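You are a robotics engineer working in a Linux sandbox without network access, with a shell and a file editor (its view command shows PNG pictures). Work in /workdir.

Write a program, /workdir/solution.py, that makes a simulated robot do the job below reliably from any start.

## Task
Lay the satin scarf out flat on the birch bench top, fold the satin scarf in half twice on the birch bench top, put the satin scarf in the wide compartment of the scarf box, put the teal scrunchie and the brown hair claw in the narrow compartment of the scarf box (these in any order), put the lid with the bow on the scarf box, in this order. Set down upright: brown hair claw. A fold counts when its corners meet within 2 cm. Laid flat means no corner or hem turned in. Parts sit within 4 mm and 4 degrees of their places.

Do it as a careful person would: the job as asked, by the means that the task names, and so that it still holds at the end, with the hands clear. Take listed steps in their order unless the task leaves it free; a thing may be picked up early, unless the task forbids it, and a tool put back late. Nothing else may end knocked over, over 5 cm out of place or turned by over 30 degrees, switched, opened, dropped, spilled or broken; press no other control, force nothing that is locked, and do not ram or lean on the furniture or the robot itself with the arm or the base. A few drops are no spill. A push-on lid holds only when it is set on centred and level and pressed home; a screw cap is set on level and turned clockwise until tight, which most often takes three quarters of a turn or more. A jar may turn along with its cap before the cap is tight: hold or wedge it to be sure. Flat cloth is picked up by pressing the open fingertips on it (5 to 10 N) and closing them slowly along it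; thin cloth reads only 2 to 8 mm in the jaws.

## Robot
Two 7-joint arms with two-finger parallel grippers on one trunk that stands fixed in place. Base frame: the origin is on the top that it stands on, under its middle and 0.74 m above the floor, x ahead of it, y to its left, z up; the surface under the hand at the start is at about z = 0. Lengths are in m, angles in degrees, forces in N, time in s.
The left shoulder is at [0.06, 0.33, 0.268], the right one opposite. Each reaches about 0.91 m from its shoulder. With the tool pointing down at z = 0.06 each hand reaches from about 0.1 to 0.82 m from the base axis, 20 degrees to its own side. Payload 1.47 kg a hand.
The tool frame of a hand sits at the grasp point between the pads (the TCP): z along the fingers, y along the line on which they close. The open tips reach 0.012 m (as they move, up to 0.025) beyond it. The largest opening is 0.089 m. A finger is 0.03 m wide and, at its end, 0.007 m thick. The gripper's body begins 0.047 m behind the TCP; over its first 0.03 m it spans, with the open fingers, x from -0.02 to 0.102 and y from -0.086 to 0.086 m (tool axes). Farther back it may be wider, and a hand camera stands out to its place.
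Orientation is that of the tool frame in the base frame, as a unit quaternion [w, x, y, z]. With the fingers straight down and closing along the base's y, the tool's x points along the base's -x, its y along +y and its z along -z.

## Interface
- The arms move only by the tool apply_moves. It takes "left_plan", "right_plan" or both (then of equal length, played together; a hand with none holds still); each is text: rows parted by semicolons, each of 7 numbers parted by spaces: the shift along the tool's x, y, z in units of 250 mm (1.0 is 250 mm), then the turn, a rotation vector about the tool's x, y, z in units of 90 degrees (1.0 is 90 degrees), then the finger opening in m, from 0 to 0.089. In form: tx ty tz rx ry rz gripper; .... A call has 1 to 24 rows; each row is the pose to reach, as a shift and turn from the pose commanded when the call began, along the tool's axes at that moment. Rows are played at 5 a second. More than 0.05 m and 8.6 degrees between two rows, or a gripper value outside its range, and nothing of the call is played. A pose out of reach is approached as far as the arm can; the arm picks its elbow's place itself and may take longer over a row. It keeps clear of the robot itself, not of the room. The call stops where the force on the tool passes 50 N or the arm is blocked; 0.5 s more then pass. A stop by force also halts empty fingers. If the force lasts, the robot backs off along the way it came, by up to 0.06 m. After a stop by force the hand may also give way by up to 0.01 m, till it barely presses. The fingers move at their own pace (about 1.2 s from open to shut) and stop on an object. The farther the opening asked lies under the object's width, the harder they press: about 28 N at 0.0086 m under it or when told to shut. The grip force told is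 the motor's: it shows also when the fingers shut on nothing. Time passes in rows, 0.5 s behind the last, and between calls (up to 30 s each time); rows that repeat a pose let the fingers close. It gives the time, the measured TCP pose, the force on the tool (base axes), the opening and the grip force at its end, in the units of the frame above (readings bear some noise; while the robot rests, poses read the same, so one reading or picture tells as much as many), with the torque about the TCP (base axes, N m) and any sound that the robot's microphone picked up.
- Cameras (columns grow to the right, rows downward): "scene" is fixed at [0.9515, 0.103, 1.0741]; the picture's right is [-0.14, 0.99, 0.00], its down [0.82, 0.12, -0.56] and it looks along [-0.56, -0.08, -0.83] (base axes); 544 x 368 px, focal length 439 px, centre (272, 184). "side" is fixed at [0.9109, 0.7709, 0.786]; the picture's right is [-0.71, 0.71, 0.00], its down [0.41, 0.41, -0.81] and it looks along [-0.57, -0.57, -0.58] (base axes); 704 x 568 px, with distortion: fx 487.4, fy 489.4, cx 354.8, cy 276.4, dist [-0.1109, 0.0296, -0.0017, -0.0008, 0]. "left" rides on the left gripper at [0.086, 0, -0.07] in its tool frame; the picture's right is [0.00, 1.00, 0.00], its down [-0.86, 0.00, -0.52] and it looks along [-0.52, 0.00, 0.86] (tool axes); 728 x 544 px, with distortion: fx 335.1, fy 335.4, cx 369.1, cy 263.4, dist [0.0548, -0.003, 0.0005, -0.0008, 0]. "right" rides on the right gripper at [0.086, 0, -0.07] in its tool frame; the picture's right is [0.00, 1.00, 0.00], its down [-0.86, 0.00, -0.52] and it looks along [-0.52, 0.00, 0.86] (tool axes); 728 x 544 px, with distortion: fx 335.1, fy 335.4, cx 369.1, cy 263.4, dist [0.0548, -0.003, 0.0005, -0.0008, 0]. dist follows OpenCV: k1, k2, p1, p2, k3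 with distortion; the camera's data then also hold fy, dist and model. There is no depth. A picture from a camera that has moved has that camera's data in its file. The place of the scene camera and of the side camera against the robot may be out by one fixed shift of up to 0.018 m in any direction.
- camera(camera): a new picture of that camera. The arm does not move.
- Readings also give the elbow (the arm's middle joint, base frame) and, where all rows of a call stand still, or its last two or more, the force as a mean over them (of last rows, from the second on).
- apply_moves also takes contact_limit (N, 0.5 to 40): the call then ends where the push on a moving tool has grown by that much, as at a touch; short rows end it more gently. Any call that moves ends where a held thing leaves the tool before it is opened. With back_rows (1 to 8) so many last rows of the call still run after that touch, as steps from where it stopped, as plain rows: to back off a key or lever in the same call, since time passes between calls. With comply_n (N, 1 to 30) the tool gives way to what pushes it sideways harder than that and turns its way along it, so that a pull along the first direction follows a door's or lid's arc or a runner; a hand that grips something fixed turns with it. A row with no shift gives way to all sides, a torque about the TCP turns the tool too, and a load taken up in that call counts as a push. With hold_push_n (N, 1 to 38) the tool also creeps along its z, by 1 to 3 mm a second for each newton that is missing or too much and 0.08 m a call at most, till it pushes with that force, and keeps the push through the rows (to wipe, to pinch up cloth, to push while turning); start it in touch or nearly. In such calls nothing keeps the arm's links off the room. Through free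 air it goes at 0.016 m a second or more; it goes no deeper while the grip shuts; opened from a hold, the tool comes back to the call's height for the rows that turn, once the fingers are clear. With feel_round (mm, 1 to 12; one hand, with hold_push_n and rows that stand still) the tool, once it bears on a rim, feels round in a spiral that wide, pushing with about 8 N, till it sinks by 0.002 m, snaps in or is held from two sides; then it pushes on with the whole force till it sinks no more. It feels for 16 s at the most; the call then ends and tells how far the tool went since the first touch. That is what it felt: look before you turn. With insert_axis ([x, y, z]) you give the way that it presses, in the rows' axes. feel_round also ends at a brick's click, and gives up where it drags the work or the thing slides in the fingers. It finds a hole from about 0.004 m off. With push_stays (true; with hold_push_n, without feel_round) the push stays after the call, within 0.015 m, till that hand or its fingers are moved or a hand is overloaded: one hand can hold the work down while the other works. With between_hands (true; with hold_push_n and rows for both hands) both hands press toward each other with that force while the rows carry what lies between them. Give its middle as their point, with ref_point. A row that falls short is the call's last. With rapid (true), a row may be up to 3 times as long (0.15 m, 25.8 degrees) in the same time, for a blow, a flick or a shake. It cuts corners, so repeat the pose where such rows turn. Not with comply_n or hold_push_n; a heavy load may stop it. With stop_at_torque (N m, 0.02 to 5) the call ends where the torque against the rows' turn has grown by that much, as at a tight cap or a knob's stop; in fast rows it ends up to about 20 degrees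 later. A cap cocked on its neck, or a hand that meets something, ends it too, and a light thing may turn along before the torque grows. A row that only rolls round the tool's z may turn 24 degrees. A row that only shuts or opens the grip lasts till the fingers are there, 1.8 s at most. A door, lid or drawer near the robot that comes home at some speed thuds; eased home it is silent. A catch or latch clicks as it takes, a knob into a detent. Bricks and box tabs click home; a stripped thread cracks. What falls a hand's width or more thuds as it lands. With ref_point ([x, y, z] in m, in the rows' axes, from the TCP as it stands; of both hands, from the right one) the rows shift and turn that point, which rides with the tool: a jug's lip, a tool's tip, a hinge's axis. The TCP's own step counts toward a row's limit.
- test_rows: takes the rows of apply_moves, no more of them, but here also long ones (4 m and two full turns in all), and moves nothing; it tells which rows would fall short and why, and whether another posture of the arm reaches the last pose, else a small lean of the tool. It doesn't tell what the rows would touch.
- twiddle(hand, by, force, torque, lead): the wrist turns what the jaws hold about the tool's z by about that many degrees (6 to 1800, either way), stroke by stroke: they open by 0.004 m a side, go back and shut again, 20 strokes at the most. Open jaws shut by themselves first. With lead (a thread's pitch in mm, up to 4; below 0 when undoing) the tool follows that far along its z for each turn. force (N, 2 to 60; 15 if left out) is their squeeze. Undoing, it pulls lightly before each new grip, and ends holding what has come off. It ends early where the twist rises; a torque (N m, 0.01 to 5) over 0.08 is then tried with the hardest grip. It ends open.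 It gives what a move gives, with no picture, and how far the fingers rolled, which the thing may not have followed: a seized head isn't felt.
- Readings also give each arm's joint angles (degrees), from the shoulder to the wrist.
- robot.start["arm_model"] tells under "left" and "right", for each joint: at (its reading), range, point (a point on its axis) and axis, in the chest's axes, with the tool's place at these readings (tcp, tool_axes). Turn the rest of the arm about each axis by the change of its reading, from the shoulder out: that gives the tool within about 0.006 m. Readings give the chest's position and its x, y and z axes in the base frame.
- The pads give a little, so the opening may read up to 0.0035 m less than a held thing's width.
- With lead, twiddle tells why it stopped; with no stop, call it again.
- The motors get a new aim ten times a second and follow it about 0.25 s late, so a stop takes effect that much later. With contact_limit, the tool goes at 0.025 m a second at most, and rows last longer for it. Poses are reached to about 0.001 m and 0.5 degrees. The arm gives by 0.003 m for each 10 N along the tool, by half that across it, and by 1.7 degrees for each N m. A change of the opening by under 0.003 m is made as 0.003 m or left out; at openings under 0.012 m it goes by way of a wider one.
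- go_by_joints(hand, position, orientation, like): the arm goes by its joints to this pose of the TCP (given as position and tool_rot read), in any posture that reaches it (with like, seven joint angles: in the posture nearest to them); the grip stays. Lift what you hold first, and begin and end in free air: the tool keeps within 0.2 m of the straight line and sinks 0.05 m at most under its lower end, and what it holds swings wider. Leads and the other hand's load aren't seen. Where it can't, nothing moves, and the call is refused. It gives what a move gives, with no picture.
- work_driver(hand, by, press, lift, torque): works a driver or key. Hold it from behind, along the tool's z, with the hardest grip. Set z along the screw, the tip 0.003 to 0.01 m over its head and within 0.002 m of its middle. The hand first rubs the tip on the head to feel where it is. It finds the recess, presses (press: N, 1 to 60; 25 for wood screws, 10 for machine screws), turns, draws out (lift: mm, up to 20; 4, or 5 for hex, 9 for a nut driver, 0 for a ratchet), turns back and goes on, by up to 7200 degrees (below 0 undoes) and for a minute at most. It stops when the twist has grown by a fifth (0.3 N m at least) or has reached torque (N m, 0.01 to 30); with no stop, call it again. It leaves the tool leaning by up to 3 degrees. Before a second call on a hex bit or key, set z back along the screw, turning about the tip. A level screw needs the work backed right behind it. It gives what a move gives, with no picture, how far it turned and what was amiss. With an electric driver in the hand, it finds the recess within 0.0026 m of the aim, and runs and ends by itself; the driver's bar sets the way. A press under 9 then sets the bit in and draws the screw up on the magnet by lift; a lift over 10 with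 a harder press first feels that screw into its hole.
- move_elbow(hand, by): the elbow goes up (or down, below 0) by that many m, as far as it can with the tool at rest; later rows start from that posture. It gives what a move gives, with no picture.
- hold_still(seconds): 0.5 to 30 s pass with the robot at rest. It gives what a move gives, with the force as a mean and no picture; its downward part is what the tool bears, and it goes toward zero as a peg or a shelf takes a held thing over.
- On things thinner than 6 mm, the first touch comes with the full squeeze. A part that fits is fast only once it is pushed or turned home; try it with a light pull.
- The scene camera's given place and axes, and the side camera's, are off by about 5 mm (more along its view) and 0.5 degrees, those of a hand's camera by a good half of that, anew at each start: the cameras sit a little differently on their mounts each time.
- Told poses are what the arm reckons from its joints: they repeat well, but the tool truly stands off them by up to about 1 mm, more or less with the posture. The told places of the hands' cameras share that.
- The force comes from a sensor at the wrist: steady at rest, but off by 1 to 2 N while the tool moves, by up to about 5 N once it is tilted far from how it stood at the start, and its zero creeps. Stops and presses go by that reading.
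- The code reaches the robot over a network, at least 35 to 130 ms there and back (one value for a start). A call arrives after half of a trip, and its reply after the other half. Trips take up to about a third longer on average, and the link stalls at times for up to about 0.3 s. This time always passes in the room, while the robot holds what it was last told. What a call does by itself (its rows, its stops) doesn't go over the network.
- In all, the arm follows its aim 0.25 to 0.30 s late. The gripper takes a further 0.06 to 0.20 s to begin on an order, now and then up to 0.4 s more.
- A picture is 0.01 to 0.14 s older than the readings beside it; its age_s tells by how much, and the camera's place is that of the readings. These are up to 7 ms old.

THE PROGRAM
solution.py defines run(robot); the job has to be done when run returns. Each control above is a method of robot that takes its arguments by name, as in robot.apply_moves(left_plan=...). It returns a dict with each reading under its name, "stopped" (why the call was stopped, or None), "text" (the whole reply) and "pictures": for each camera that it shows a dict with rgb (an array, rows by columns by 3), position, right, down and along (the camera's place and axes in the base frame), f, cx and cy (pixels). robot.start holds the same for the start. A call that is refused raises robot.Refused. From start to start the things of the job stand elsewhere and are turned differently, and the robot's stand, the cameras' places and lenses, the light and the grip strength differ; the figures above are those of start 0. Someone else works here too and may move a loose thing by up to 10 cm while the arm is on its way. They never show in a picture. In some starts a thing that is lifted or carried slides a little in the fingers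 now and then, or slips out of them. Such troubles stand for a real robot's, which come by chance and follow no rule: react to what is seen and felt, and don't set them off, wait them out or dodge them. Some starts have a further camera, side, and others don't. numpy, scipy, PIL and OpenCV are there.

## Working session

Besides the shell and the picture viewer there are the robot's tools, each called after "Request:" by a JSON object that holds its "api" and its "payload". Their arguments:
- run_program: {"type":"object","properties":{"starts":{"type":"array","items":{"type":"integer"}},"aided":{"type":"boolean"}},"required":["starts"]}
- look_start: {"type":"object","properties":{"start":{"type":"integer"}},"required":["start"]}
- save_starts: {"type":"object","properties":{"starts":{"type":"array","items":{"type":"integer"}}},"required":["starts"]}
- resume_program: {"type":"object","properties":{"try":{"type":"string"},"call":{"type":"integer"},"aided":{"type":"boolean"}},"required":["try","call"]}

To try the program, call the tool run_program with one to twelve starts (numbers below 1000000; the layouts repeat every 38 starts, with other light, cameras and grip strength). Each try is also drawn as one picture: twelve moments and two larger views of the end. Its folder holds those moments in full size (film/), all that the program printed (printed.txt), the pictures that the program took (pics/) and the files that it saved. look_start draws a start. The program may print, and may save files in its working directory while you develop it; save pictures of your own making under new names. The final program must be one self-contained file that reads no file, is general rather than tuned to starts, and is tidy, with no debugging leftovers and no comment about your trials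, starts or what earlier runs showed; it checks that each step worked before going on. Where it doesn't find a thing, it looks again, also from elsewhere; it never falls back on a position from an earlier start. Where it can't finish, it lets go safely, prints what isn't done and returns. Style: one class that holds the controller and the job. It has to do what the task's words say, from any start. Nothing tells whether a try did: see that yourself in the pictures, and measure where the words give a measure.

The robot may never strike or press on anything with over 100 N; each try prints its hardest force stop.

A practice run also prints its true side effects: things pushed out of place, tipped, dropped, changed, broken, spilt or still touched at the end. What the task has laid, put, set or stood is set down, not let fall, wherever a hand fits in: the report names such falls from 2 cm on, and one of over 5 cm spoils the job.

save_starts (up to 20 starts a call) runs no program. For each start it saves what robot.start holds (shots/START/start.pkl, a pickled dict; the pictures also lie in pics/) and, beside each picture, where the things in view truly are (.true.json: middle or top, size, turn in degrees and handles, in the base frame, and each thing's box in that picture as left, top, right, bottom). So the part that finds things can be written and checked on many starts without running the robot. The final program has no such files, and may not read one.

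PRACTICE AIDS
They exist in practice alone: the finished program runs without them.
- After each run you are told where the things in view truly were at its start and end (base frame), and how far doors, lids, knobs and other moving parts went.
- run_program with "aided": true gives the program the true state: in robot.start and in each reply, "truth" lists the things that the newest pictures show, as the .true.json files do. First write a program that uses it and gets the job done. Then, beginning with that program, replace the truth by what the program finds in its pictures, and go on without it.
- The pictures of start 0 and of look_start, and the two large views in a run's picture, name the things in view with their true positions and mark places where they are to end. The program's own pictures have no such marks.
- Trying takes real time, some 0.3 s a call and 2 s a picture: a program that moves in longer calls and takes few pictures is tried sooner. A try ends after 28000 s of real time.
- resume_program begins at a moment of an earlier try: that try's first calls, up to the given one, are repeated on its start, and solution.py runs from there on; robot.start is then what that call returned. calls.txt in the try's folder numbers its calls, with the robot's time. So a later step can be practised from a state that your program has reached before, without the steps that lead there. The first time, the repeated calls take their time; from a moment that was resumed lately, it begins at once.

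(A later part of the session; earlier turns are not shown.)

View /workdir/dev/m.png

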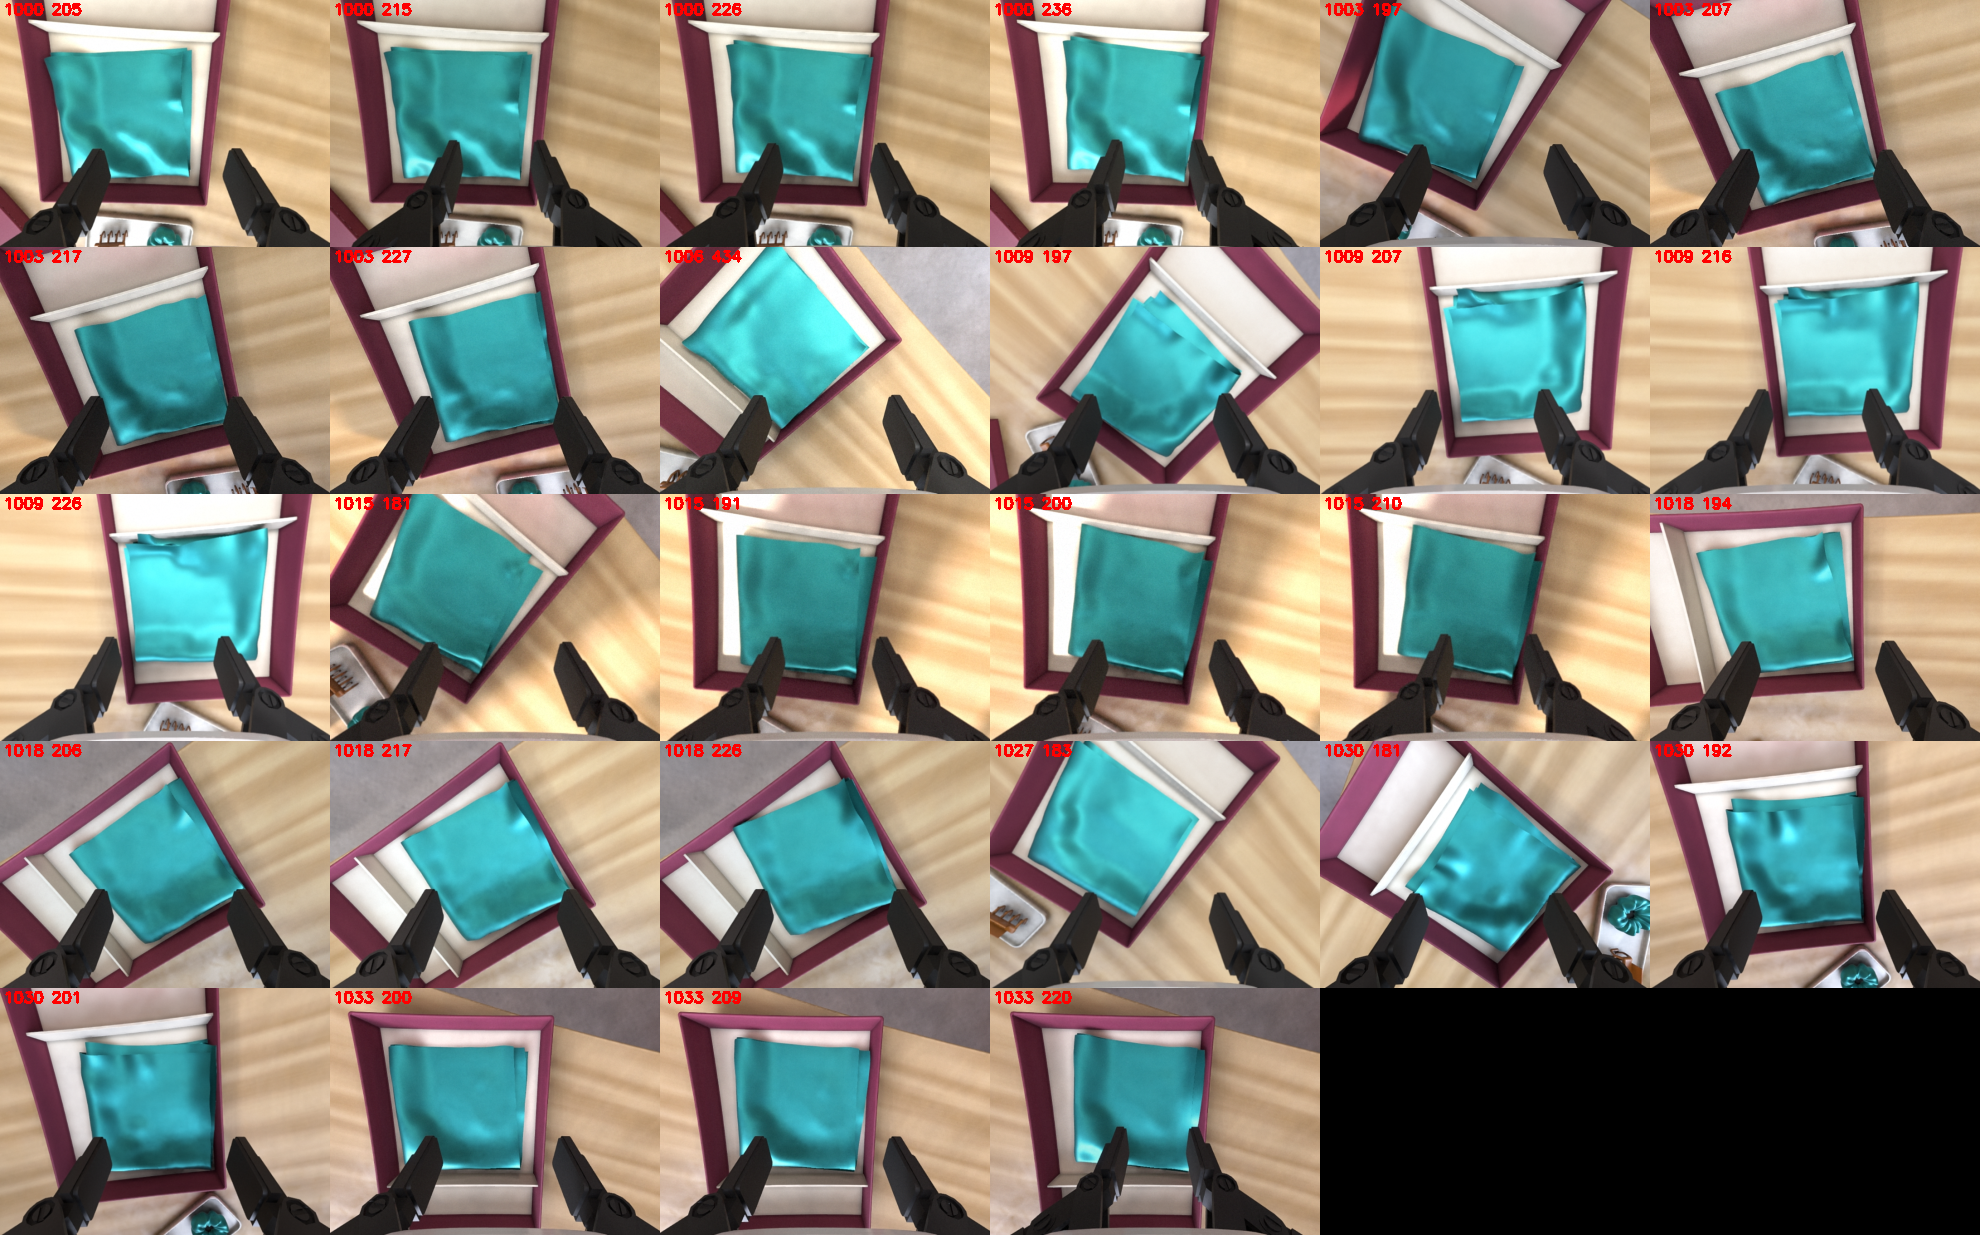

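View /workdir/dev/m2.png

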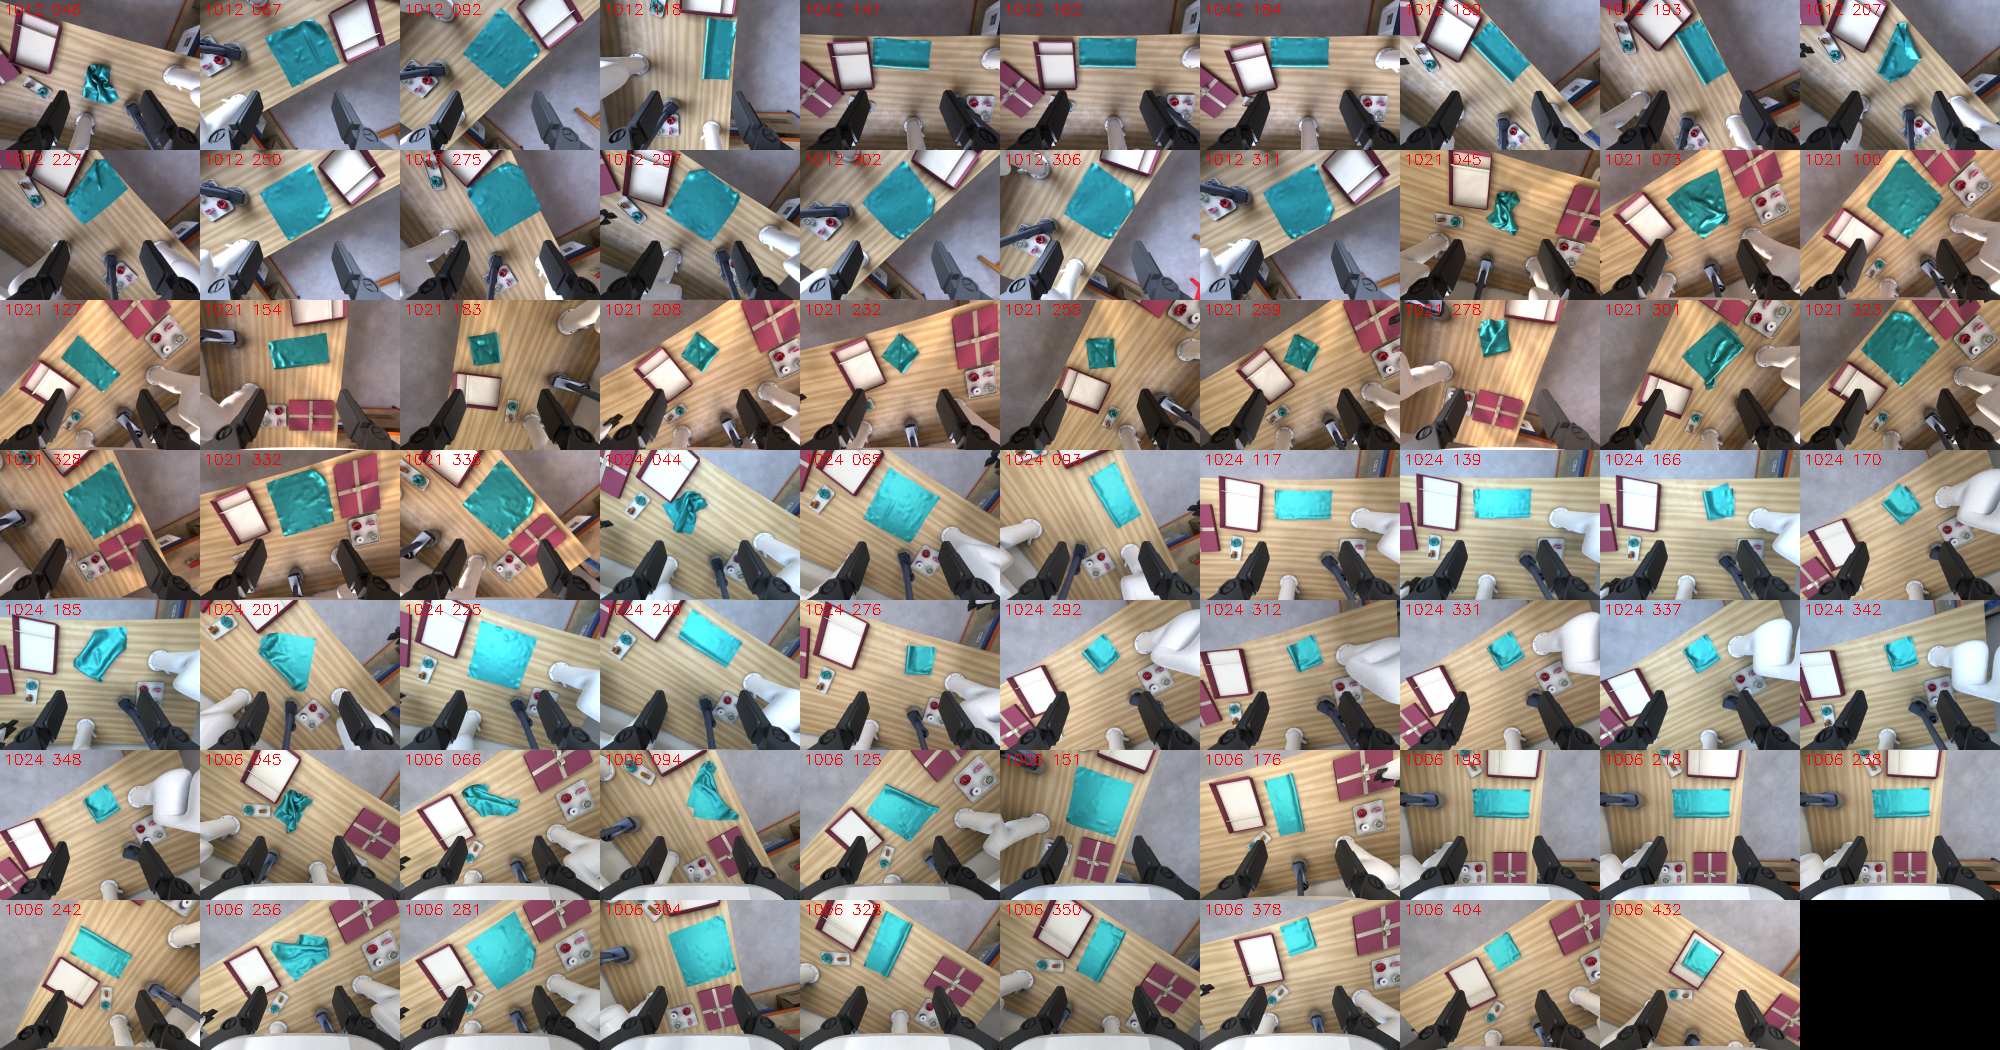

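```bash
cd /workdir/dev; cat src/a_head.py; cat src/g_fold.py
```

```text
"""Spread a scarf, fold it twice, box it with a scrunchie and a hair claw, and put the lid on.

A hand pose is six numbers: the place of the shut fingertips, the heading of the tool's x axis (the side of
its camera) in degrees, and the level vector, in degrees, by which the wrist leans from over the tips.
"""
import itertools
from collections import namedtuple

import cv2
import numpy as np
from scipy import ndimage
from scipy.optimize import least_squares
from scipy.spatial.transform import Rotation

HANDS = ("left", "right")
SIDE = {"left": 1, "right": -1}
OTHER = {"left": "right", "right": "left"}

# The robot
OPEN = 0.088
TIP = 0.026
TIP_HALF_WIDTH = 0.012
CAMERA = np.array([0.086, 0.0, -0.07 - TIP])
SIGHT = np.array([-0.342, 0.0, 0.94])
UPPER_ARM, FOREARM, FOREARM_KINK, WRIST_OFFSET, WRIST_TO_TIP = 0.2977, 0.3512, 12.75, 0.076, 0.273
HAND_BALLS = np.array([
    [0, 0, -0.025, 0.022], [0, 0.04, -0.09, 0.028], [0, -0.04, -0.09, 0.028], [0, 0.02, -0.14, 0.04],
    [0, -0.02, -0.14, 0.04], [0, 0, -0.2, 0.052], [0, 0, -0.27, 0.052], [0.086, 0, -0.105, 0.026],
    [0.055, 0, -0.14, 0.02], [-0.048, 0, -0.16, 0.028]])
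REST_JOINTS = [-25, -15, 0, 138, 0, 56]
GIVE = 0.0003
CLEAR_HEIGHT = 0.085
MAX_STRAIN = 6.0
PATIENCE = 450

# The things
SCARF = 0.35
BITE = 0.036
GRIP_DEPTH = 0.036
PINCH_PUSH = 7
STROKE_PUSH = 4
PLOUGH_PUSH = 10
PLOUGH_LEAN = {1: 1.5, 2: 2.5, 4: 0.5}
PLOUGH_DEPTH = {1: 0.034, 2: 0.04, 4: 0.028}
FOLD_INSET = 0.019
FOLD_ARC = [(0, 0), (0.1, 0.15), (0.5, 0.565), (0.58, 0.505), (0.75, 0.32), (0.92, 0.12)]
PAY_OUT_OPENING = 0.028
CREASE_LIFT = 0.04
SCOOP_OPENING = 0.065
SCOOP_DEPTH = 0.036
SCOOP_HANG = 0.142
SCOOP_ASIDE = 0.018
JAMMED = 0.006
BOXED_TOP = 0.007
CORNERS_MEET = 0.02
SIZE = {"box": np.array([0.290, 0.216, 0.042]), "lid": np.array([0.2245, 0.2985, 0.0175])}
WALL, FLOOR, BEVEL, DIVIDER, RIBBON, SKIRT = 0.0033, 0.004, 0.001, 0.0695, 0.023, 0.014
WIDE_MIDDLE, NARROW_MIDDLE = -0.037, 0.106
JAWS_FOR = {"lid": 0.05, "claw": 0.05, "scrunchie": 0.085}
GRIP_HEIGHT = {"lid": 0.02, "claw": 0.005, "scrunchie": 0.005}

# The bench and its map
BENCH_DEPTH = 0.835
CELL = 0.005
MAP = np.moveaxis(np.mgrid[-0.2:1.0:CELL, -0.9:0.95:CELL], 0, -1)

# How hanging cloth is laid: where the grips end, the way they go, by how much the cloth is turned on the way,
# how far it hangs, how high it is carried, how high the surface lies, how the hands lean at the end,
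# and how far the cloth is dragged so that its hems trail.
Lay = namedtuple("Lay", "end ahead turn hang top floor lean drag", defaults=[0.0, 0.0, 0.03])


class Unfinished(Exception):
    """A step of the job could not be done."""


def unit(v):
    v = np.asarray(v, float)
    return v / np.maximum(np.linalg.norm(v, axis=-1, keepdims=True), 1e-9)


def length(v):
    return np.linalg.norm(v, axis=-1)


def dot(a, b):
    return np.sum(a * b, axis=-1)


def cross(a, b):
    return a[..., 0] * b[..., 1] - a[..., 1] * b[..., 0]


def heading(v):
    v = np.asarray(v)
    return np.degrees(np.arctan2(v[..., 1], v[..., 0]))


def way(angle):
    return np.stack([np.cos(np.radians(angle)), np.sin(np.radians(angle))], axis=-1)


def leftward(v):
    return np.stack([-v[..., 1], v[..., 0]], axis=-1)


def wrap(angle, period=360):
    return (angle + period / 2) % period - period / 2


def over(value, limit):
    return np.maximum(value - limit, 0)


def pose(xy, z, yaw, lean=(0, 0)):
    return np.array([xy[0], xy[1], z, yaw, lean[0], lean[1]], float)


def shifted(hand_pose, xy=(0, 0), z=0.0):
    return hand_pose + pose(xy, z, 0)


def tip_reach(opening):
    """The fingers swing on an arc: how far their tips stand out at an opening."""
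    return np.sqrt(0.055**2 - (opening / 2 - 0.009) ** 2)


def oblong(middles, turn, size):
    """Places spread over oblongs of a size."""
    own = np.mgrid[-0.5:0.5:7j, -0.5:0.5:7j].reshape(2, -1).T * size
    return np.asarray(middles)[..., None, :] + own @ way([turn, turn + 90])


def outside(places, middle, turn, size):
    """How far places lie outside an oblong."""
    return (np.abs((places - middle) @ way([turn, turn + 90]).T) - np.divide(size, 2)).max(axis=-1)


class ScarfJob:
    """The controller of both arms, and the job."""

    def __init__(self, robot):
        self.robot = robot
        self.state = robot.start
        chest = np.array(self.state["chest position"])
        self.shoulder = {h: chest + self.state["arm_model"][h]["point"][0] for h in HANDS}
        self.aim = {h: self.measured(h) for h in HANDS}
        self.opening = {h: OPEN for h in HANDS}
        self.mount = {name: np.zeros(6) for name in HANDS + ("scene",)}
        self.chance = np.random.default_rng(0)
        self.unrest = 0.0
        self.places = {}
        self.front_edge = None
        self.clearance = None
        self.work_place = self.scarf_place = np.array([0.4, 0.0])
        self.work_turn = 0.0
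        self.square_lays = []
        self.fold_ways = []

    # ---- Folding. Both hands plough up one edge at its ends and bring it over to the opposite edge.

    def fold_paths(self, near, far, layers):
        """The strain and the paths, by hand, that bring two corners onto two others and pay the hem out."""
        ahead, depth, plans = unit(np.sum(far - near, axis=0)), PLOUGH_DEPTH[layers], []
        low = 0.004 + 0.003 * layers
        for hands in (HANDS, HANDS[::-1]):
            choices = {}
            for hand, corner, goal, other in zip(hands, near, far, near[::-1]):
                span = goal - corner - (2 * depth - 0.006 * layers) * ahead
                arc = [pose(share * span, rise * length(span), 0, share**2 * 10 * ahead) for share, rise in FOLD_ARC]
                arc += [pose(span, low, 0, 10 * ahead), pose(span + (depth + 0.008) * ahead, low + 0.002, 0)]
                grips = self.pinch_poses(corner + depth * ahead + FOLD_INSET * unit(other - corner), ahead, 0.15)
                choices[hand] = [(cost, grip + arc) for cost, grip in grips]
            plans.append(self.easiest(choices))
        return min(plans, key=lambda plan: plan[0])

    def plan_fold(self, corners, earlier_ways):
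        """The cost of the best fold with what follows it, its paths, and the corners that move and that stay."""
        plans = []
        for ring in (np.roll(corners, -edge, axis=0) for edge in range(4)):
            near, far = ring[:2], ring[:1:-1]
            crease = (near + far) / 2
            if length(far - near).min() > 0.75 * SCARF:
                ahead = unit(np.sum(far - near, axis=0))
                cost, paths = self.fold_paths(near, far, len(earlier_ways) + 1)
                cost += 400 * over(0.012, self.room(ring, ["box"]).min()) + 40 * over(0.09, self.behind_edge(far).min())
                if earlier_ways:
                    cost += self.plan_boxing(crease.mean(axis=0), ahead, earlier_ways[0])[0]
                else:
                    cost += self.plan_fold(np.vstack([crease, ring[2:]]), [heading(ahead)])[0]
                plans.append((cost, paths, near, far))
        return min(plans, key=lambda plan: plan[0], default=(np.inf, None, None, None))

    def hem_offset(self, picture, place, outward, z=0.002):
        """The shift outward from a place to where the cloth truly ends."""
        steps = np.arange(-0.022, 0.03, 0.0005)
        places = place + np.linspace(-0.007, 0.007, 7)[:, None, None] * leftward(outward) + steps[:, None] * outward
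        teal = self.sampled(picture, self.teal(picture), places, z)[0] > 0.5
        return outward * np.median([steps[line].max() for line in teal if line[:5].any() and not line[-1]] or 0)

    def corner_offsets(self, hands, corners, outward, inset):
        """How far the two corners of an edge lie from where they were thought to be, as the hands over them see it."""
        offsets = []
        for hand, corner, sideways in zip(hands, corners, unit(corners - corners[::-1])):
            picture = self.picture(hand)
            offset = self.hem_offset(picture, corner - inset * sideways, outward)
            offsets.append(offset + self.hem_offset(picture, corner + offset - 0.017 * outward, sideways))
        return np.array(offsets)

    def cloth_lies_at(self, hand, place):
        picture = self.picture(hand)
        return self.sampled(picture, self.teal(picture), oblong([place], 0, 0.012), 0.002)[0].mean() > 0.4

    def plough(self, poses, inward, layers):
        """Pinch up all layers of an edge, with the outer finger starting on the bare bench."""
        leaning = {hand: poses[hand] + pose((0, 0), 0, 0, -PLOUGH_LEAN[layers] * inward) for hand in poses}
        return self.pinch(leaning, PLOUGH_DEPTH[layers] + 0.011, sweep=inward, push=PLOUGH_PUSH) == list(poses)

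    def fold_over(self, corners, layers):
        """One go at a fold. The hems are measured anew before the pinch and at the top of the arc."""
        def follow(first, last, **options):
            return self.move({hand: path[first:last] for hand, path in paths.items()}, **options)

        def moved(offsets):
            return {hand: shifted(path, offset) for (hand, path), offset in zip(paths.items(), offsets)}

        _, paths, near, far = self.plan_fold(corners, self.fold_ways[:layers - 1])
        if paths is None:
            raise Unfinished("the scarf has no edge to fold over")
        ahead = unit(np.sum(far - near, axis=0))
        self.go_over({hand: path[0] for hand, path in paths.items()})
        at_start = self.corner_offsets(paths, near, -ahead, FOLD_INSET)
        if length(at_start).max() > 0.02:
            return
        paths = moved(at_start)
        if not (self.plough({hand: path[0] for hand, path in paths.items()}, ahead, layers)
                and max(map(self.gap, HANDS)) < JAMMED and follow(1, 2, step=0.02)
                and not any(self.cloth_lies_at(hand, path[0, :2] - 0.018 * ahead) for hand, path in paths.items())
                and follow(2, 3, step=0.025) and len(self.holding(HANDS)) == 2):
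            done = length(paths["left"][:, :3] - self.aim["left"][:3]).argmin()
            self.move({hand: shifted(path[done::-1], -0.006 * ahead, 0.008) for hand, path in paths.items()}, step=0.025)
            self.pay_out({hand: shifted(self.aim[hand], -(PLOUGH_DEPTH[layers] + 0.008) * ahead) for hand in paths})
            return
        change = np.clip(self.corner_offsets(paths, far, ahead, 0.045), -0.02, 0.02) - at_start
        paths = moved(np.outer(change @ ahead, ahead) + change.mean(axis=0) @ leftward(ahead) * leftward(ahead))
        follow(3, -2, step=0.02)
        follow(-2, -1, step=0.012, contact_limit=10)
        self.pay_out({hand: path[-1] for hand, path in paths.items()})
        self.fold_ways[layers - 1:] = [heading(ahead)]

    def pay_out(self, ends):
        """Open the jaws and draw them on, so that the rear finger lays the gathered edge flat."""
        self.set_jaws(ends, PAY_OUT_OPENING / 2)
        self.move(ends, step=0.008, openings={hand: PAY_OUT_OPENING for hand in ends})
        self.move({hand: shifted(self.aim[hand], z=0.04) for hand in ends}, step=0.02)

    def fold(self, outline, layers):
        """Fold the scarf in half; gives its new outline."""
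        for _ in range(3):
            self.fold_over(self.corners_of(outline), layers)
            outline = self.look_at_scarf()[0]
            if self.is_folded(outline, layers):
                return outline
            if not (self.lies_flat(outline) if layers == 1 else self.is_folded(outline, 1)):
                break
        raise Unfinished("the corners of a fold do not meet")

    def is_folded(self, outline, times, slack=0.0):
        """Whether the outline is the oblong of a scarf folded so many times."""
        corners = self.corners_of(outline)
        excess = np.sort(length(corners - np.roll(corners, 1, axis=0))) - SCARF / np.array([2, 2, times, times])
        share = self.area(outline) * 2**times / SCARF**2
        return abs(share - 1) < 0.03 + 0.03 * times + 3 * slack and np.abs(excess + 0.004).max() < 0.018 + slack

    # ---- The folded scarf goes into the box, hanging from the middle of its last crease.

    def plan_boxing(self, crease, inward, first_way):
        """The cost, the paths of the scoop and the lay that bring the folded scarf into the box."""
        closed_end = -np.sign(cross(inward, way(first_way))) * leftward(inward)
        strain, paths = self.plan_scoop(crease - SCOOP_ASIDE * closed_end, inward, closed_end)
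        grip, plans = paths["left"][-1], []
        for ahead in way(self.places["box"][3] + np.arange(0, 360, 90)):
            turn = wrap(heading(-ahead) - heading(inward))
            end = self.in_box(WIDE_MIDDLE) + (SCOOP_HANG - SCARF / 4) * ahead - SCOOP_ASIDE * way(heading(closed_end) + turn)
            lay = Lay(end, ahead, turn, SCOOP_HANG, 0.22, FLOOR + 0.005, 20)
            carrying = self.strain({"left": self.carry_path("left", grip, grip[:2], lay)[2:]})
            plans.append((strain + carrying + 0.003 * abs(turn), paths, lay))
        return min(plans, key=lambda plan: plan[0])

    def plan_scoop(self, crease, inward, closed_end):
        """The strain and the paths by which the right hand raises a crease, the left takes it, and the right leaves."""
        raises, scoops = [], []
        homeward = -leftward(way(self.bearing("right", crease)))
        for aside in (0.06 + SCOOP_ASIDE, SCOOP_ASIDE - 0.07):
            away = 0.03 * np.sign(aside) * closed_end + 0.1 * inward
            for cost, grip in self.pinch_poses(crease + aside * closed_end + PLOUGH_DEPTH[4] * inward, inward):
                leaving = [shifted(grip, away + far * homeward, CLEAR_HEIGHT) for far in (0, 0.1)]
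                raises.append((cost + 3 * (aside < 0), [grip] + [shifted(grip, -0.015 * inward, CREASE_LIFT)] * 3 + leaving))
        for lean in (45, 35, 25):
            stages = np.array([[-0.03, 0.05], [-0.02, 0.004], [0.016, 0.004]]) + SCOOP_OPENING / 2 * way(lean)
            scoops.append((0.1 * (45 - lean), [pose(crease + x * inward, z, heading(leftward(inward)), -lean * inward)
                                               for x, z in [*stages] + [(SCOOP_DEPTH, 0.024)] * 3]))
        return self.easiest({"left": scoops, "right": raises})

    def scoop(self, paths, inward):
        """Take all four layers of the crease flat between the left hand's pads. True if it holds them."""
        under, (low, high) = paths["left"], paths["right"][:2]
        self.go_over({"left": under[0], "right": low})
        held = False
        if self.plough({"right": low}, inward, 4):
            by_its_tip = self.gap("right") > JAMMED
            self.move({"left": under[0], "right": high if by_its_tip else 0.4 * low + 0.6 * high}, step=0.015,
                      openings={"left": SCOOP_OPENING})
            if self.move({"left": under[1:3]}, step=0.012, contact_limit=10):
                self.play({"left": np.linspace(*under[2:4], 8)}, {"left": np.linspace(SCOOP_OPENING, 0, 8)})
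                self.set_jaws(["left"], 0.0)
            for _ in range(2):
                if JAMMED < self.gap("left") < 0.02:
                    self.slide_jaws(["left"], np.array([0.02, 0.02, 0, 0, 0]), twist=4)
            held = 0.0022 < self.gap("left") < JAMMED
            if not held:
                self.set_jaws(["left"], SCOOP_OPENING / 2)
                self.move({"left": under[2::-1]}, step=0.015)
                self.move({"right": shifted(low, z=0.008)}, step=0.015)
        self.set_jaws(["right"], 0.03)
        away = unit(self.aim["right"][:2] - self.aim["left"][:2])
        self.move({"right": [shifted(self.aim["right"], 0.03 * away, 0.045), paths["right"][4]]})
        self.play({"right": self.route("right", self.rest_pose("right"))}, rapid=True)
        return held

    def lift_into_box(self, outline):
        corners = self.corners_of(outline)
        sides = np.roll(corners, -1, axis=0) - corners
        edge = np.argmax(leftward(sides) @ way(self.fold_ways[1]))
        inward = leftward(unit(sides[edge]))
        _, paths, lay = self.plan_boxing(corners[edge] + sides[edge] / 2, inward, self.fold_ways[0])
        if self.scoop(paths, inward):
            self.carry({"left": paths["left"][-1]}, lay, opening=0.024)

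    def top_hem_lag(self, picture, corner, outward, along):
        """How far the top layer's hem, a faint straight step in the shading, lies back from the loose corner."""
        depths, runs, lines = np.arange(-0.004, 0.04, 0.0005), np.arange(0.012, 0.08, 0.001), []
        shade = np.log(self.channels(picture, 0.8)[1] + 10)
        cloth = ndimage.binary_erosion(self.teal(picture), iterations=5)
        for slant in np.arange(-0.12, 0.32, 0.02):
            places = corner + runs[:, None, None] * (along + slant * outward) - depths[:, None] * outward
            on_cloth = self.sampled(picture, cloth, places, BOXED_TOP)[0] > 0.9
            slope = ndimage.gaussian_filter(self.sampled(picture, shade, places, BOXED_TOP)[0], (3, 1), order=(0, 1))
            steps = np.abs(slope - ndimage.median_filter(slope * on_cloth, (1, 19))) * on_cloth
            lines.append(np.percentile(steps, 30, axis=0))
        sharpness = np.max(lines, axis=0)
        return depths[sharpness > max(0.002, sharpness.max() / 2)].max(initial=0)

    def stroke(self, place, shift):
        """Slide the boxed scarf's top layer along under the shut fingertips."""
        plans = []
        for hand in HANDS:
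            lean = self.easy_lean(hand, place, 0)
            z = BOXED_TOP + TIP_HALF_WIDTH * np.sin(np.radians(length(lean))) / 2
            plans.append(self.easiest({hand: [(0, pose(place, z, heading(shift) + turn, lean)) for turn in (0, 90)]}))
        hand, (start,) = min(plans, key=lambda plan: plan[0])[1].popitem()
        self.travel({hand: shifted(start, z=CLEAR_HEIGHT)}, 0.0)
        self.press_down({hand: start}, STROKE_PUSH)
        self.move({hand: shifted(self.aim[hand], shift)}, step=0.004, contact_limit=10)
        self.move({hand: [shifted(self.aim[hand], z=z) for z in (0.006, 0.02, CLEAR_HEIGHT)]})

    def smooth_scarf(self):
        """Stroke the top layer out to the loose corner where it has slid back; gives how far it still lags."""
        aside, outward = way(self.fold_ways)
        for strokes in itertools.count():
            picture = self.look_down(self.in_box(WIDE_MIDDLE) + 0.045 * (aside + outward), 0.22)
            outline = self.scarf_in(picture, BOXED_TOP)[0]
            if outline is None:
                raise Unfinished("the scarf is not in the box")
            corner = outline[np.argmax(outline @ (aside + 2 * outward))]
            lag = self.top_hem_lag(picture, corner, outward, -aside)
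            if lag < 0.012 or strokes == 3:
                return lag
            self.stroke(corner - (lag + 0.03) * outward - 0.03 * aside, min(lag, 0.025) * outward)

    def box_scarf(self):
        outline = self.fold(self.fold(self.lay_flat(), 1), 2)
        for _ in range(3):
            self.lift_into_box(outline)
            outline = self.look_at_scarf()[0]
            if not self.is_folded(outline, 2, slack=0.007):
                break
            if outside(outline, self.in_box(WIDE_MIDDLE), self.places["box"][3], (0.21, 0.21)).max() < 0.008:
                if self.smooth_scarf() > CORNERS_MEET:
                    if self.state["time_s"] < PATIENCE / 2:
                        break
                    print("Not quite done: the corners of the scarf have slid over 2 cm apart in the box.")
                return
        raise Unfinished("the scarf does not lie folded in the wide compartment")
```

```bash
cd /workdir/dev; cat src/h_job.py; ls /workdir; ls -d /workdir/*/034* 2>/dev/null; cat p34.py; cat mk.sh; cat ed.py
```

```text
    # ---- Carrying the claw, the scrunchie and the lid

    def plan_bring(self, name, goal, height, hands=HANDS):
        """The strain, hand and path that grip a thing, carry it with its foot at a height and set it down at a pose."""
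        thing, choices = self.places[name], []
        start = pose(*self.placed(thing, [0, 0, GRIP_HEIGHT[name]]), thing[3], thing[4:])
        for start[3] in range(0, 180, 30) if name == "scrunchie" else [thing[3]]:
            path = np.zeros((7, 6))
            path[1:, :2] = np.linspace(start[:2], goal[:2], 5)[[0, 1, 2, 3, 4, 4]]
            path[2:5, 0] = np.maximum(path[2:5, 0], 0.34)
            path[1:, 2] = GRIP_HEIGHT[name] + np.r_[[height] * 5, goal[2]]
            path[1:, 3] = start[3] + wrap(goal[3] - start[3], 180) * np.array([0, 0, 0.5, 1, 1, 1])
            path[0], path[1, 4:] = start, start[4:]
            for lean in range(-30, 31, 10):
                leaning = np.c_[np.zeros((7, 4)), lean * way(path[:, 3])]
                choices.append((0.1 * abs(lean), shifted(path + leaning, z=TIP_HALF_WIDTH * np.sin(np.radians(abs(lean))))))
        strain, paths = min((self.easiest({hand: choices}) for hand in hands), key=lambda plan: plan[0])
        return strain, *next(iter(paths.items()))

    def bring(self, name, goal, height):
        """Take a located thing and carry it till it is over a pose. Gives the hand and its pose for setting it down."""
        seen = self.places[name]
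        strain, hand, path = self.plan_bring(name, goal, height)
        if strain > 3 * MAX_STRAIN:
            raise Unfinished(f"the {name} is out of reach")
        self.travel({hand: shifted(path[0], z=0.07)}, JAWS_FOR[name])
        now = self.spot(name, self.picture(hand))
        if now is None or length(now[:2] - seen[:2]) > 0.01:
            raise Unfinished(f"the {name} has moved")
        self.move({hand: shifted(path[0], z=0.032)})
        if not self.move({hand: path[0]}, step=0.005, contact_limit=8) and self.aim[hand][2] > path[0, 2] + 0.006:
            raise Unfinished(f"the fingers do not get down beside the {name}")
        self.set_jaws([hand], 0.0)
        carried = self.grips(hand, name) and self.move({hand: path[1:-1]})
        if not (carried and self.grips(hand, name)):
            if self.grips(hand, name):
                self.move({hand: path[1]})
                self.set_down(hand, name, path[0])
            raise Unfinished(f"the {name} did not come along")
        return hand, path[-1]

    def grips(self, hand, name):
        return 0.0009 < self.gap(hand) < 0.03 if name == "scrunchie" else 0.01 < self.gap(hand) < 0.035

    def set_down(self, hand, name, end):
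        self.move({hand: shifted(end, z=min(0.015, self.aim[hand][2] - end[2]))})
        self.move({hand: shifted(end, z=-0.001)}, step=0.004, contact_limit=4)
        self.set_jaws([hand], JAWS_FOR[name] - 0.01)
        self.move({hand: shifted(self.aim[hand], z=0.05)})

    def put_in_narrow(self, name, side):
        """Put the claw or the scrunchie in one half of the narrow compartment, unless it is there."""
        def there():
            return outside(self.locate(name)[:2], self.in_box(NARROW_MIDDLE), self.places["box"][3], (0.04, 0.18)) < 0

        self.locate("box")
        if not there():
            goal = pose(self.in_box(NARROW_MIDDLE, 0.046 * side), FLOOR + 0.001, self.places["box"][3])
            hand, end = self.bring(name, goal, SIZE["box"][2] + 0.012)
            self.set_down(hand, name, end)
            if not there():
                raise Unfinished(f"the {name} is not in the narrow compartment")

    # ---- The lid

    def choose_work_area(self):
        """The square of free bench, the lid aside, that suits both arms best."""
        middles, areas = np.mgrid[0.3:0.48:0.01, -0.26:0.16:0.01].reshape(2, -1).T, []
        for turn, margin in itertools.product(range(-45, 45, 15), (0.055, 0.035)):
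            squares = oblong(middles, turn, (SCARF, SCARF))
            room = self.room(squares, ["box"]).min(axis=1)
            aside = 0.02 * abs(turn) + 300 * (middles[:, 0] - 0.41) ** 2 + 100 * (middles[:, 1] + 0.03) ** 2
            best = np.argmin(4000 * over(margin, room) ** 2 + aside)
            areas.append((4000 * over(0.055, room[best]) ** 2 + aside[best], middles[best], turn, squares[best, [0, 42, 48, 6]]))
        areas = sorted(areas, key=lambda area: area[0])[:4]
        _, self.work_place, self.work_turn, _ = min(areas, key=lambda area: area[0] + self.plan_fold(area[3], [])[0] / 2)

    def work_area_taken(self, picture):
        maroon = self.sampled(picture, self.maroon(picture), MAP, 0.015)[0]
        return maroon[outside(MAP, self.work_place, self.work_turn, (SCARF, SCARF)) < 0.015].sum() > 20

    def move_lid(self, suits, height):
        """Set the lid down at the nearest free place that suits."""
        middles, choices = MAP[::4, ::4].reshape(-1, 2), []
        for turn in range(0, 180, 45):
            feet = oblong(middles, turn, SIZE["lid"][:2])
            room = self.room(feet, ["box"]).min(axis=1)
            to_bases = np.min([length(feet - base[:2]) for base in self.shoulder.values()], axis=0)
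            cost = (length(middles - self.places["lid"][:2]) + 10 * over(0.05, room) + 100 * over(0.02, room)
                    + 3 * over(0.42, to_bases[:, 24]) + 20 * over(0.3, to_bases[:, 24]))
            free = (room > 0.005) & (to_bases.min(axis=1) > 0.1) & suits(feet)
            choices += [(cost[i], pose(middles[i], 0, turn)) for i in np.flatnonzero(free)]
        for _, goal in sorted(choices, key=lambda choice: choice[0])[:400]:
            if self.plan_bring("lid", goal, height)[0] < MAX_STRAIN:
                hand, end = self.bring("lid", goal, height)
                self.set_down(hand, "lid", end)
                self.places["lid"] = goal
                return
        raise Unfinished("there is no free place for the lid")

    def make_room(self):
        def clear(feet, margin=0.06):
            return outside(feet, self.work_place, self.work_turn, (SCARF, SCARF)).min(axis=-1) > margin

        def lid_clear():
            lid = self.locate("lid")
            return clear(oblong(lid[:2], lid[3], SIZE["lid"][:2]), 0.04) and lid[2] < 0.006

        self.choose_work_area()
        if not lid_clear():
            self.move_lid(clear, 0.08)
            if not lid_clear():
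                raise Unfinished("the lid is in the way")
        self.square_lays = [self.square_lay(self.work_turn + side) for side in range(0, 360, 90)]

    def seat_lid(self, hand, end):
        """Hook one corner of the lid over the box and draw it in, which squares the box with it; then lower the rest."""
        box = self.places["box"]
        meant = pose(box[:2], SIZE["box"][2] - SKIRT + self.aim[hand][2] - end[2], box[3] + 90)
        held = self.exact_pose("lid", self.picture(hand), meant)
        if held is not None:
            end = end + meant - held
        axes = way(box[3] + np.array([0, 90]))
        axes *= np.where(axes @ self.front_edge[0] < 0, -1, 1)[:, None]
        corner, tilt = axes.sum(axis=0), np.degrees(0.013 / SIZE["box"][:2]) @ axes
        self.move({hand: end + pose(0.003 * corner, SKIRT + 0.02, 0, tilt)})
        steps = ((0.003, SKIRT + 0.003, 1), (-0.005, SKIRT + 0.003, 1), (-0.0035, SKIRT + 0.003, 1), (-0.0035, 0.004, 0))
        self.move({hand: [end + pose(out * corner, z, 0, share * tilt) for out, z, share in steps]}, step=0.003, contact_limit=7)
        self.set_down(hand, "lid", shifted(end, -0.0035 * corner, -0.002))
        self.places["lid"] = pose(box[:2], SIZE["box"][2] - SKIRT, box[3] + 90)

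    def lid_is_on(self):
        lid, box = self.locate("lid"), self.places["box"]
        return length(lid[:2] - box[:2]) < 0.025 and abs(lid[2] + SKIRT - SIZE["box"][2]) < 0.004 and length(lid[4:]) < 1.2

    def put_lid_on(self):
        def lid_off_box():
            lid, box = self.places["lid"], self.places["box"]
            return outside(oblong(lid[:2], lid[3], SIZE["lid"][:2]), box[:2], box[3], SIZE["box"][:2]).min() > 0

        def seat():
            return pose(self.places["box"][:2], SIZE["box"][2] - SKIRT, self.places["box"][3] + 90)

        if self.lid_is_on():
            return
        height = SIZE["box"][2] + 0.02
        if not lid_off_box() or self.plan_bring("lid", seat(), height)[0] > MAX_STRAIN / 2:
            self.move_lid(lambda feet: length(feet.mean(axis=1) - self.work_place) < 0.05, height)
        self.locate("box")
        self.locate("lid")
        self.seat_lid(*self.bring("lid", seat(), height))
        if not self.lid_is_on():
            raise Unfinished("the lid does not sit on the box")

    # ---- The job

    def release(self):
        """Set down whatever is held right where it is, open the hands and draw them back."""
        for hand in HANDS:
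            if self.opening[hand] == 0 and self.gap(hand) > 0.0009:
                self.move({hand: shifted(self.aim[hand], z=0.01 - self.aim[hand][2])}, step=0.005, contact_limit=4)
        self.set_jaws(HANDS, 0.05)
        self.travel({})

    def attempt(self, step, *arguments):
        """Do a step; gives what went wrong, or None."""
        try:
            step(*arguments)
        except (Unfinished, self.robot.Refused) as trouble:
            return str(trouble)
        return None

    def steps(self):
        return [("find the things", 2, self.survey),
                ("make room on the bench", 5, self.make_room),
                ("lay out, fold and box the scarf", 5, self.box_scarf),
                ("put the hair claw in the box", 6, self.put_in_narrow, "claw", 1),
                ("put the scrunchie in the box", 6, self.put_in_narrow, "scrunchie", -1),
                ("put the lid on", 7, self.put_lid_on)]

    def run(self):
        steps = self.steps()
        for number, (_, tries, *step) in enumerate(steps):
            for failures in range(tries):
                self.unrest = min(failures, 3)
                trouble = self.attempt(*step)
                if trouble is None:
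                    break
                self.attempt(self.release)
            else:
                print(f"Not done ({trouble}):", "; ".join(later[0] for later in steps[number:]))
                return
        self.attempt(self.travel, {})
        print("Done: the folded scarf, the scrunchie and the hair claw are in the box, and the lid is on.")


def run(robot):
    ScarfJob(robot).run()
dev
pics
runs
shots
solution.py
start0
/workdir/runs/034_start1000
/workdir/runs/034_start1003
/workdir/runs/034_start1006
/workdir/runs/034_start1009
/workdir/runs/034_start1012
/workdir/runs/034_start1015
/workdir/runs/034_start1018
/workdir/runs/034_start1021
/workdir/runs/034_start1024
/workdir/runs/034_start1027
/workdir/runs/034_start1030
/workdir/runs/034_start1033
from common import *
def pics(r):
    out=[]
    for f in sorted(glob.glob(f'/workdir/runs/{r}/pics/*.json')):
        d=json.load(open(f));d['file']=f[:-4]+'png';d['n']=f.split('/')[-1][:3];d['camera']=f.split('_')[-1][:-5];out.append(d)
    return out
#!/bin/bash
# mk.sh experiment.py : dev build;  mk.sh : final build
cd /workdir
if [ -z "$1" ]; then cat dev/src/*.py > solution.py; else cat dev/src/*.py dev/wrap.py dev/$1 > solution.py; fi
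cat dev/src/*.py > dev/job.py; python3 -m py_compile solution.py && rm -rf __pycache__; date
def sub(p,a,b):
    s=open('/workdir/dev/src/'+p.split('.')[0]+'.py').read();assert s.count(a)==1,(p,a,s.count(a));open('/workdir/dev/src/'+p.split('.')[0]+'.py','w').write(s.replace(a,b))
def put(p,name,text):
    "replace a method"
    import re
    s=open('/workdir/dev/src/'+p.split('.')[0]+'.py').read();m=re.search(r'(    @staticmethod\n)?    def %s\(.*?(?=\n    def |\n    @|\n    # ----|\n\ndef |\Z)'%name,s,re.S)
    open('/workdir/dev/src/'+p.split('.')[0]+'.py','w').write(s[:m.start()]+(text.strip('\n')+'\n'+('\n' if m.end()==len(s) else '')+s[m.end():] if text else s[m.end()+1:]))
```

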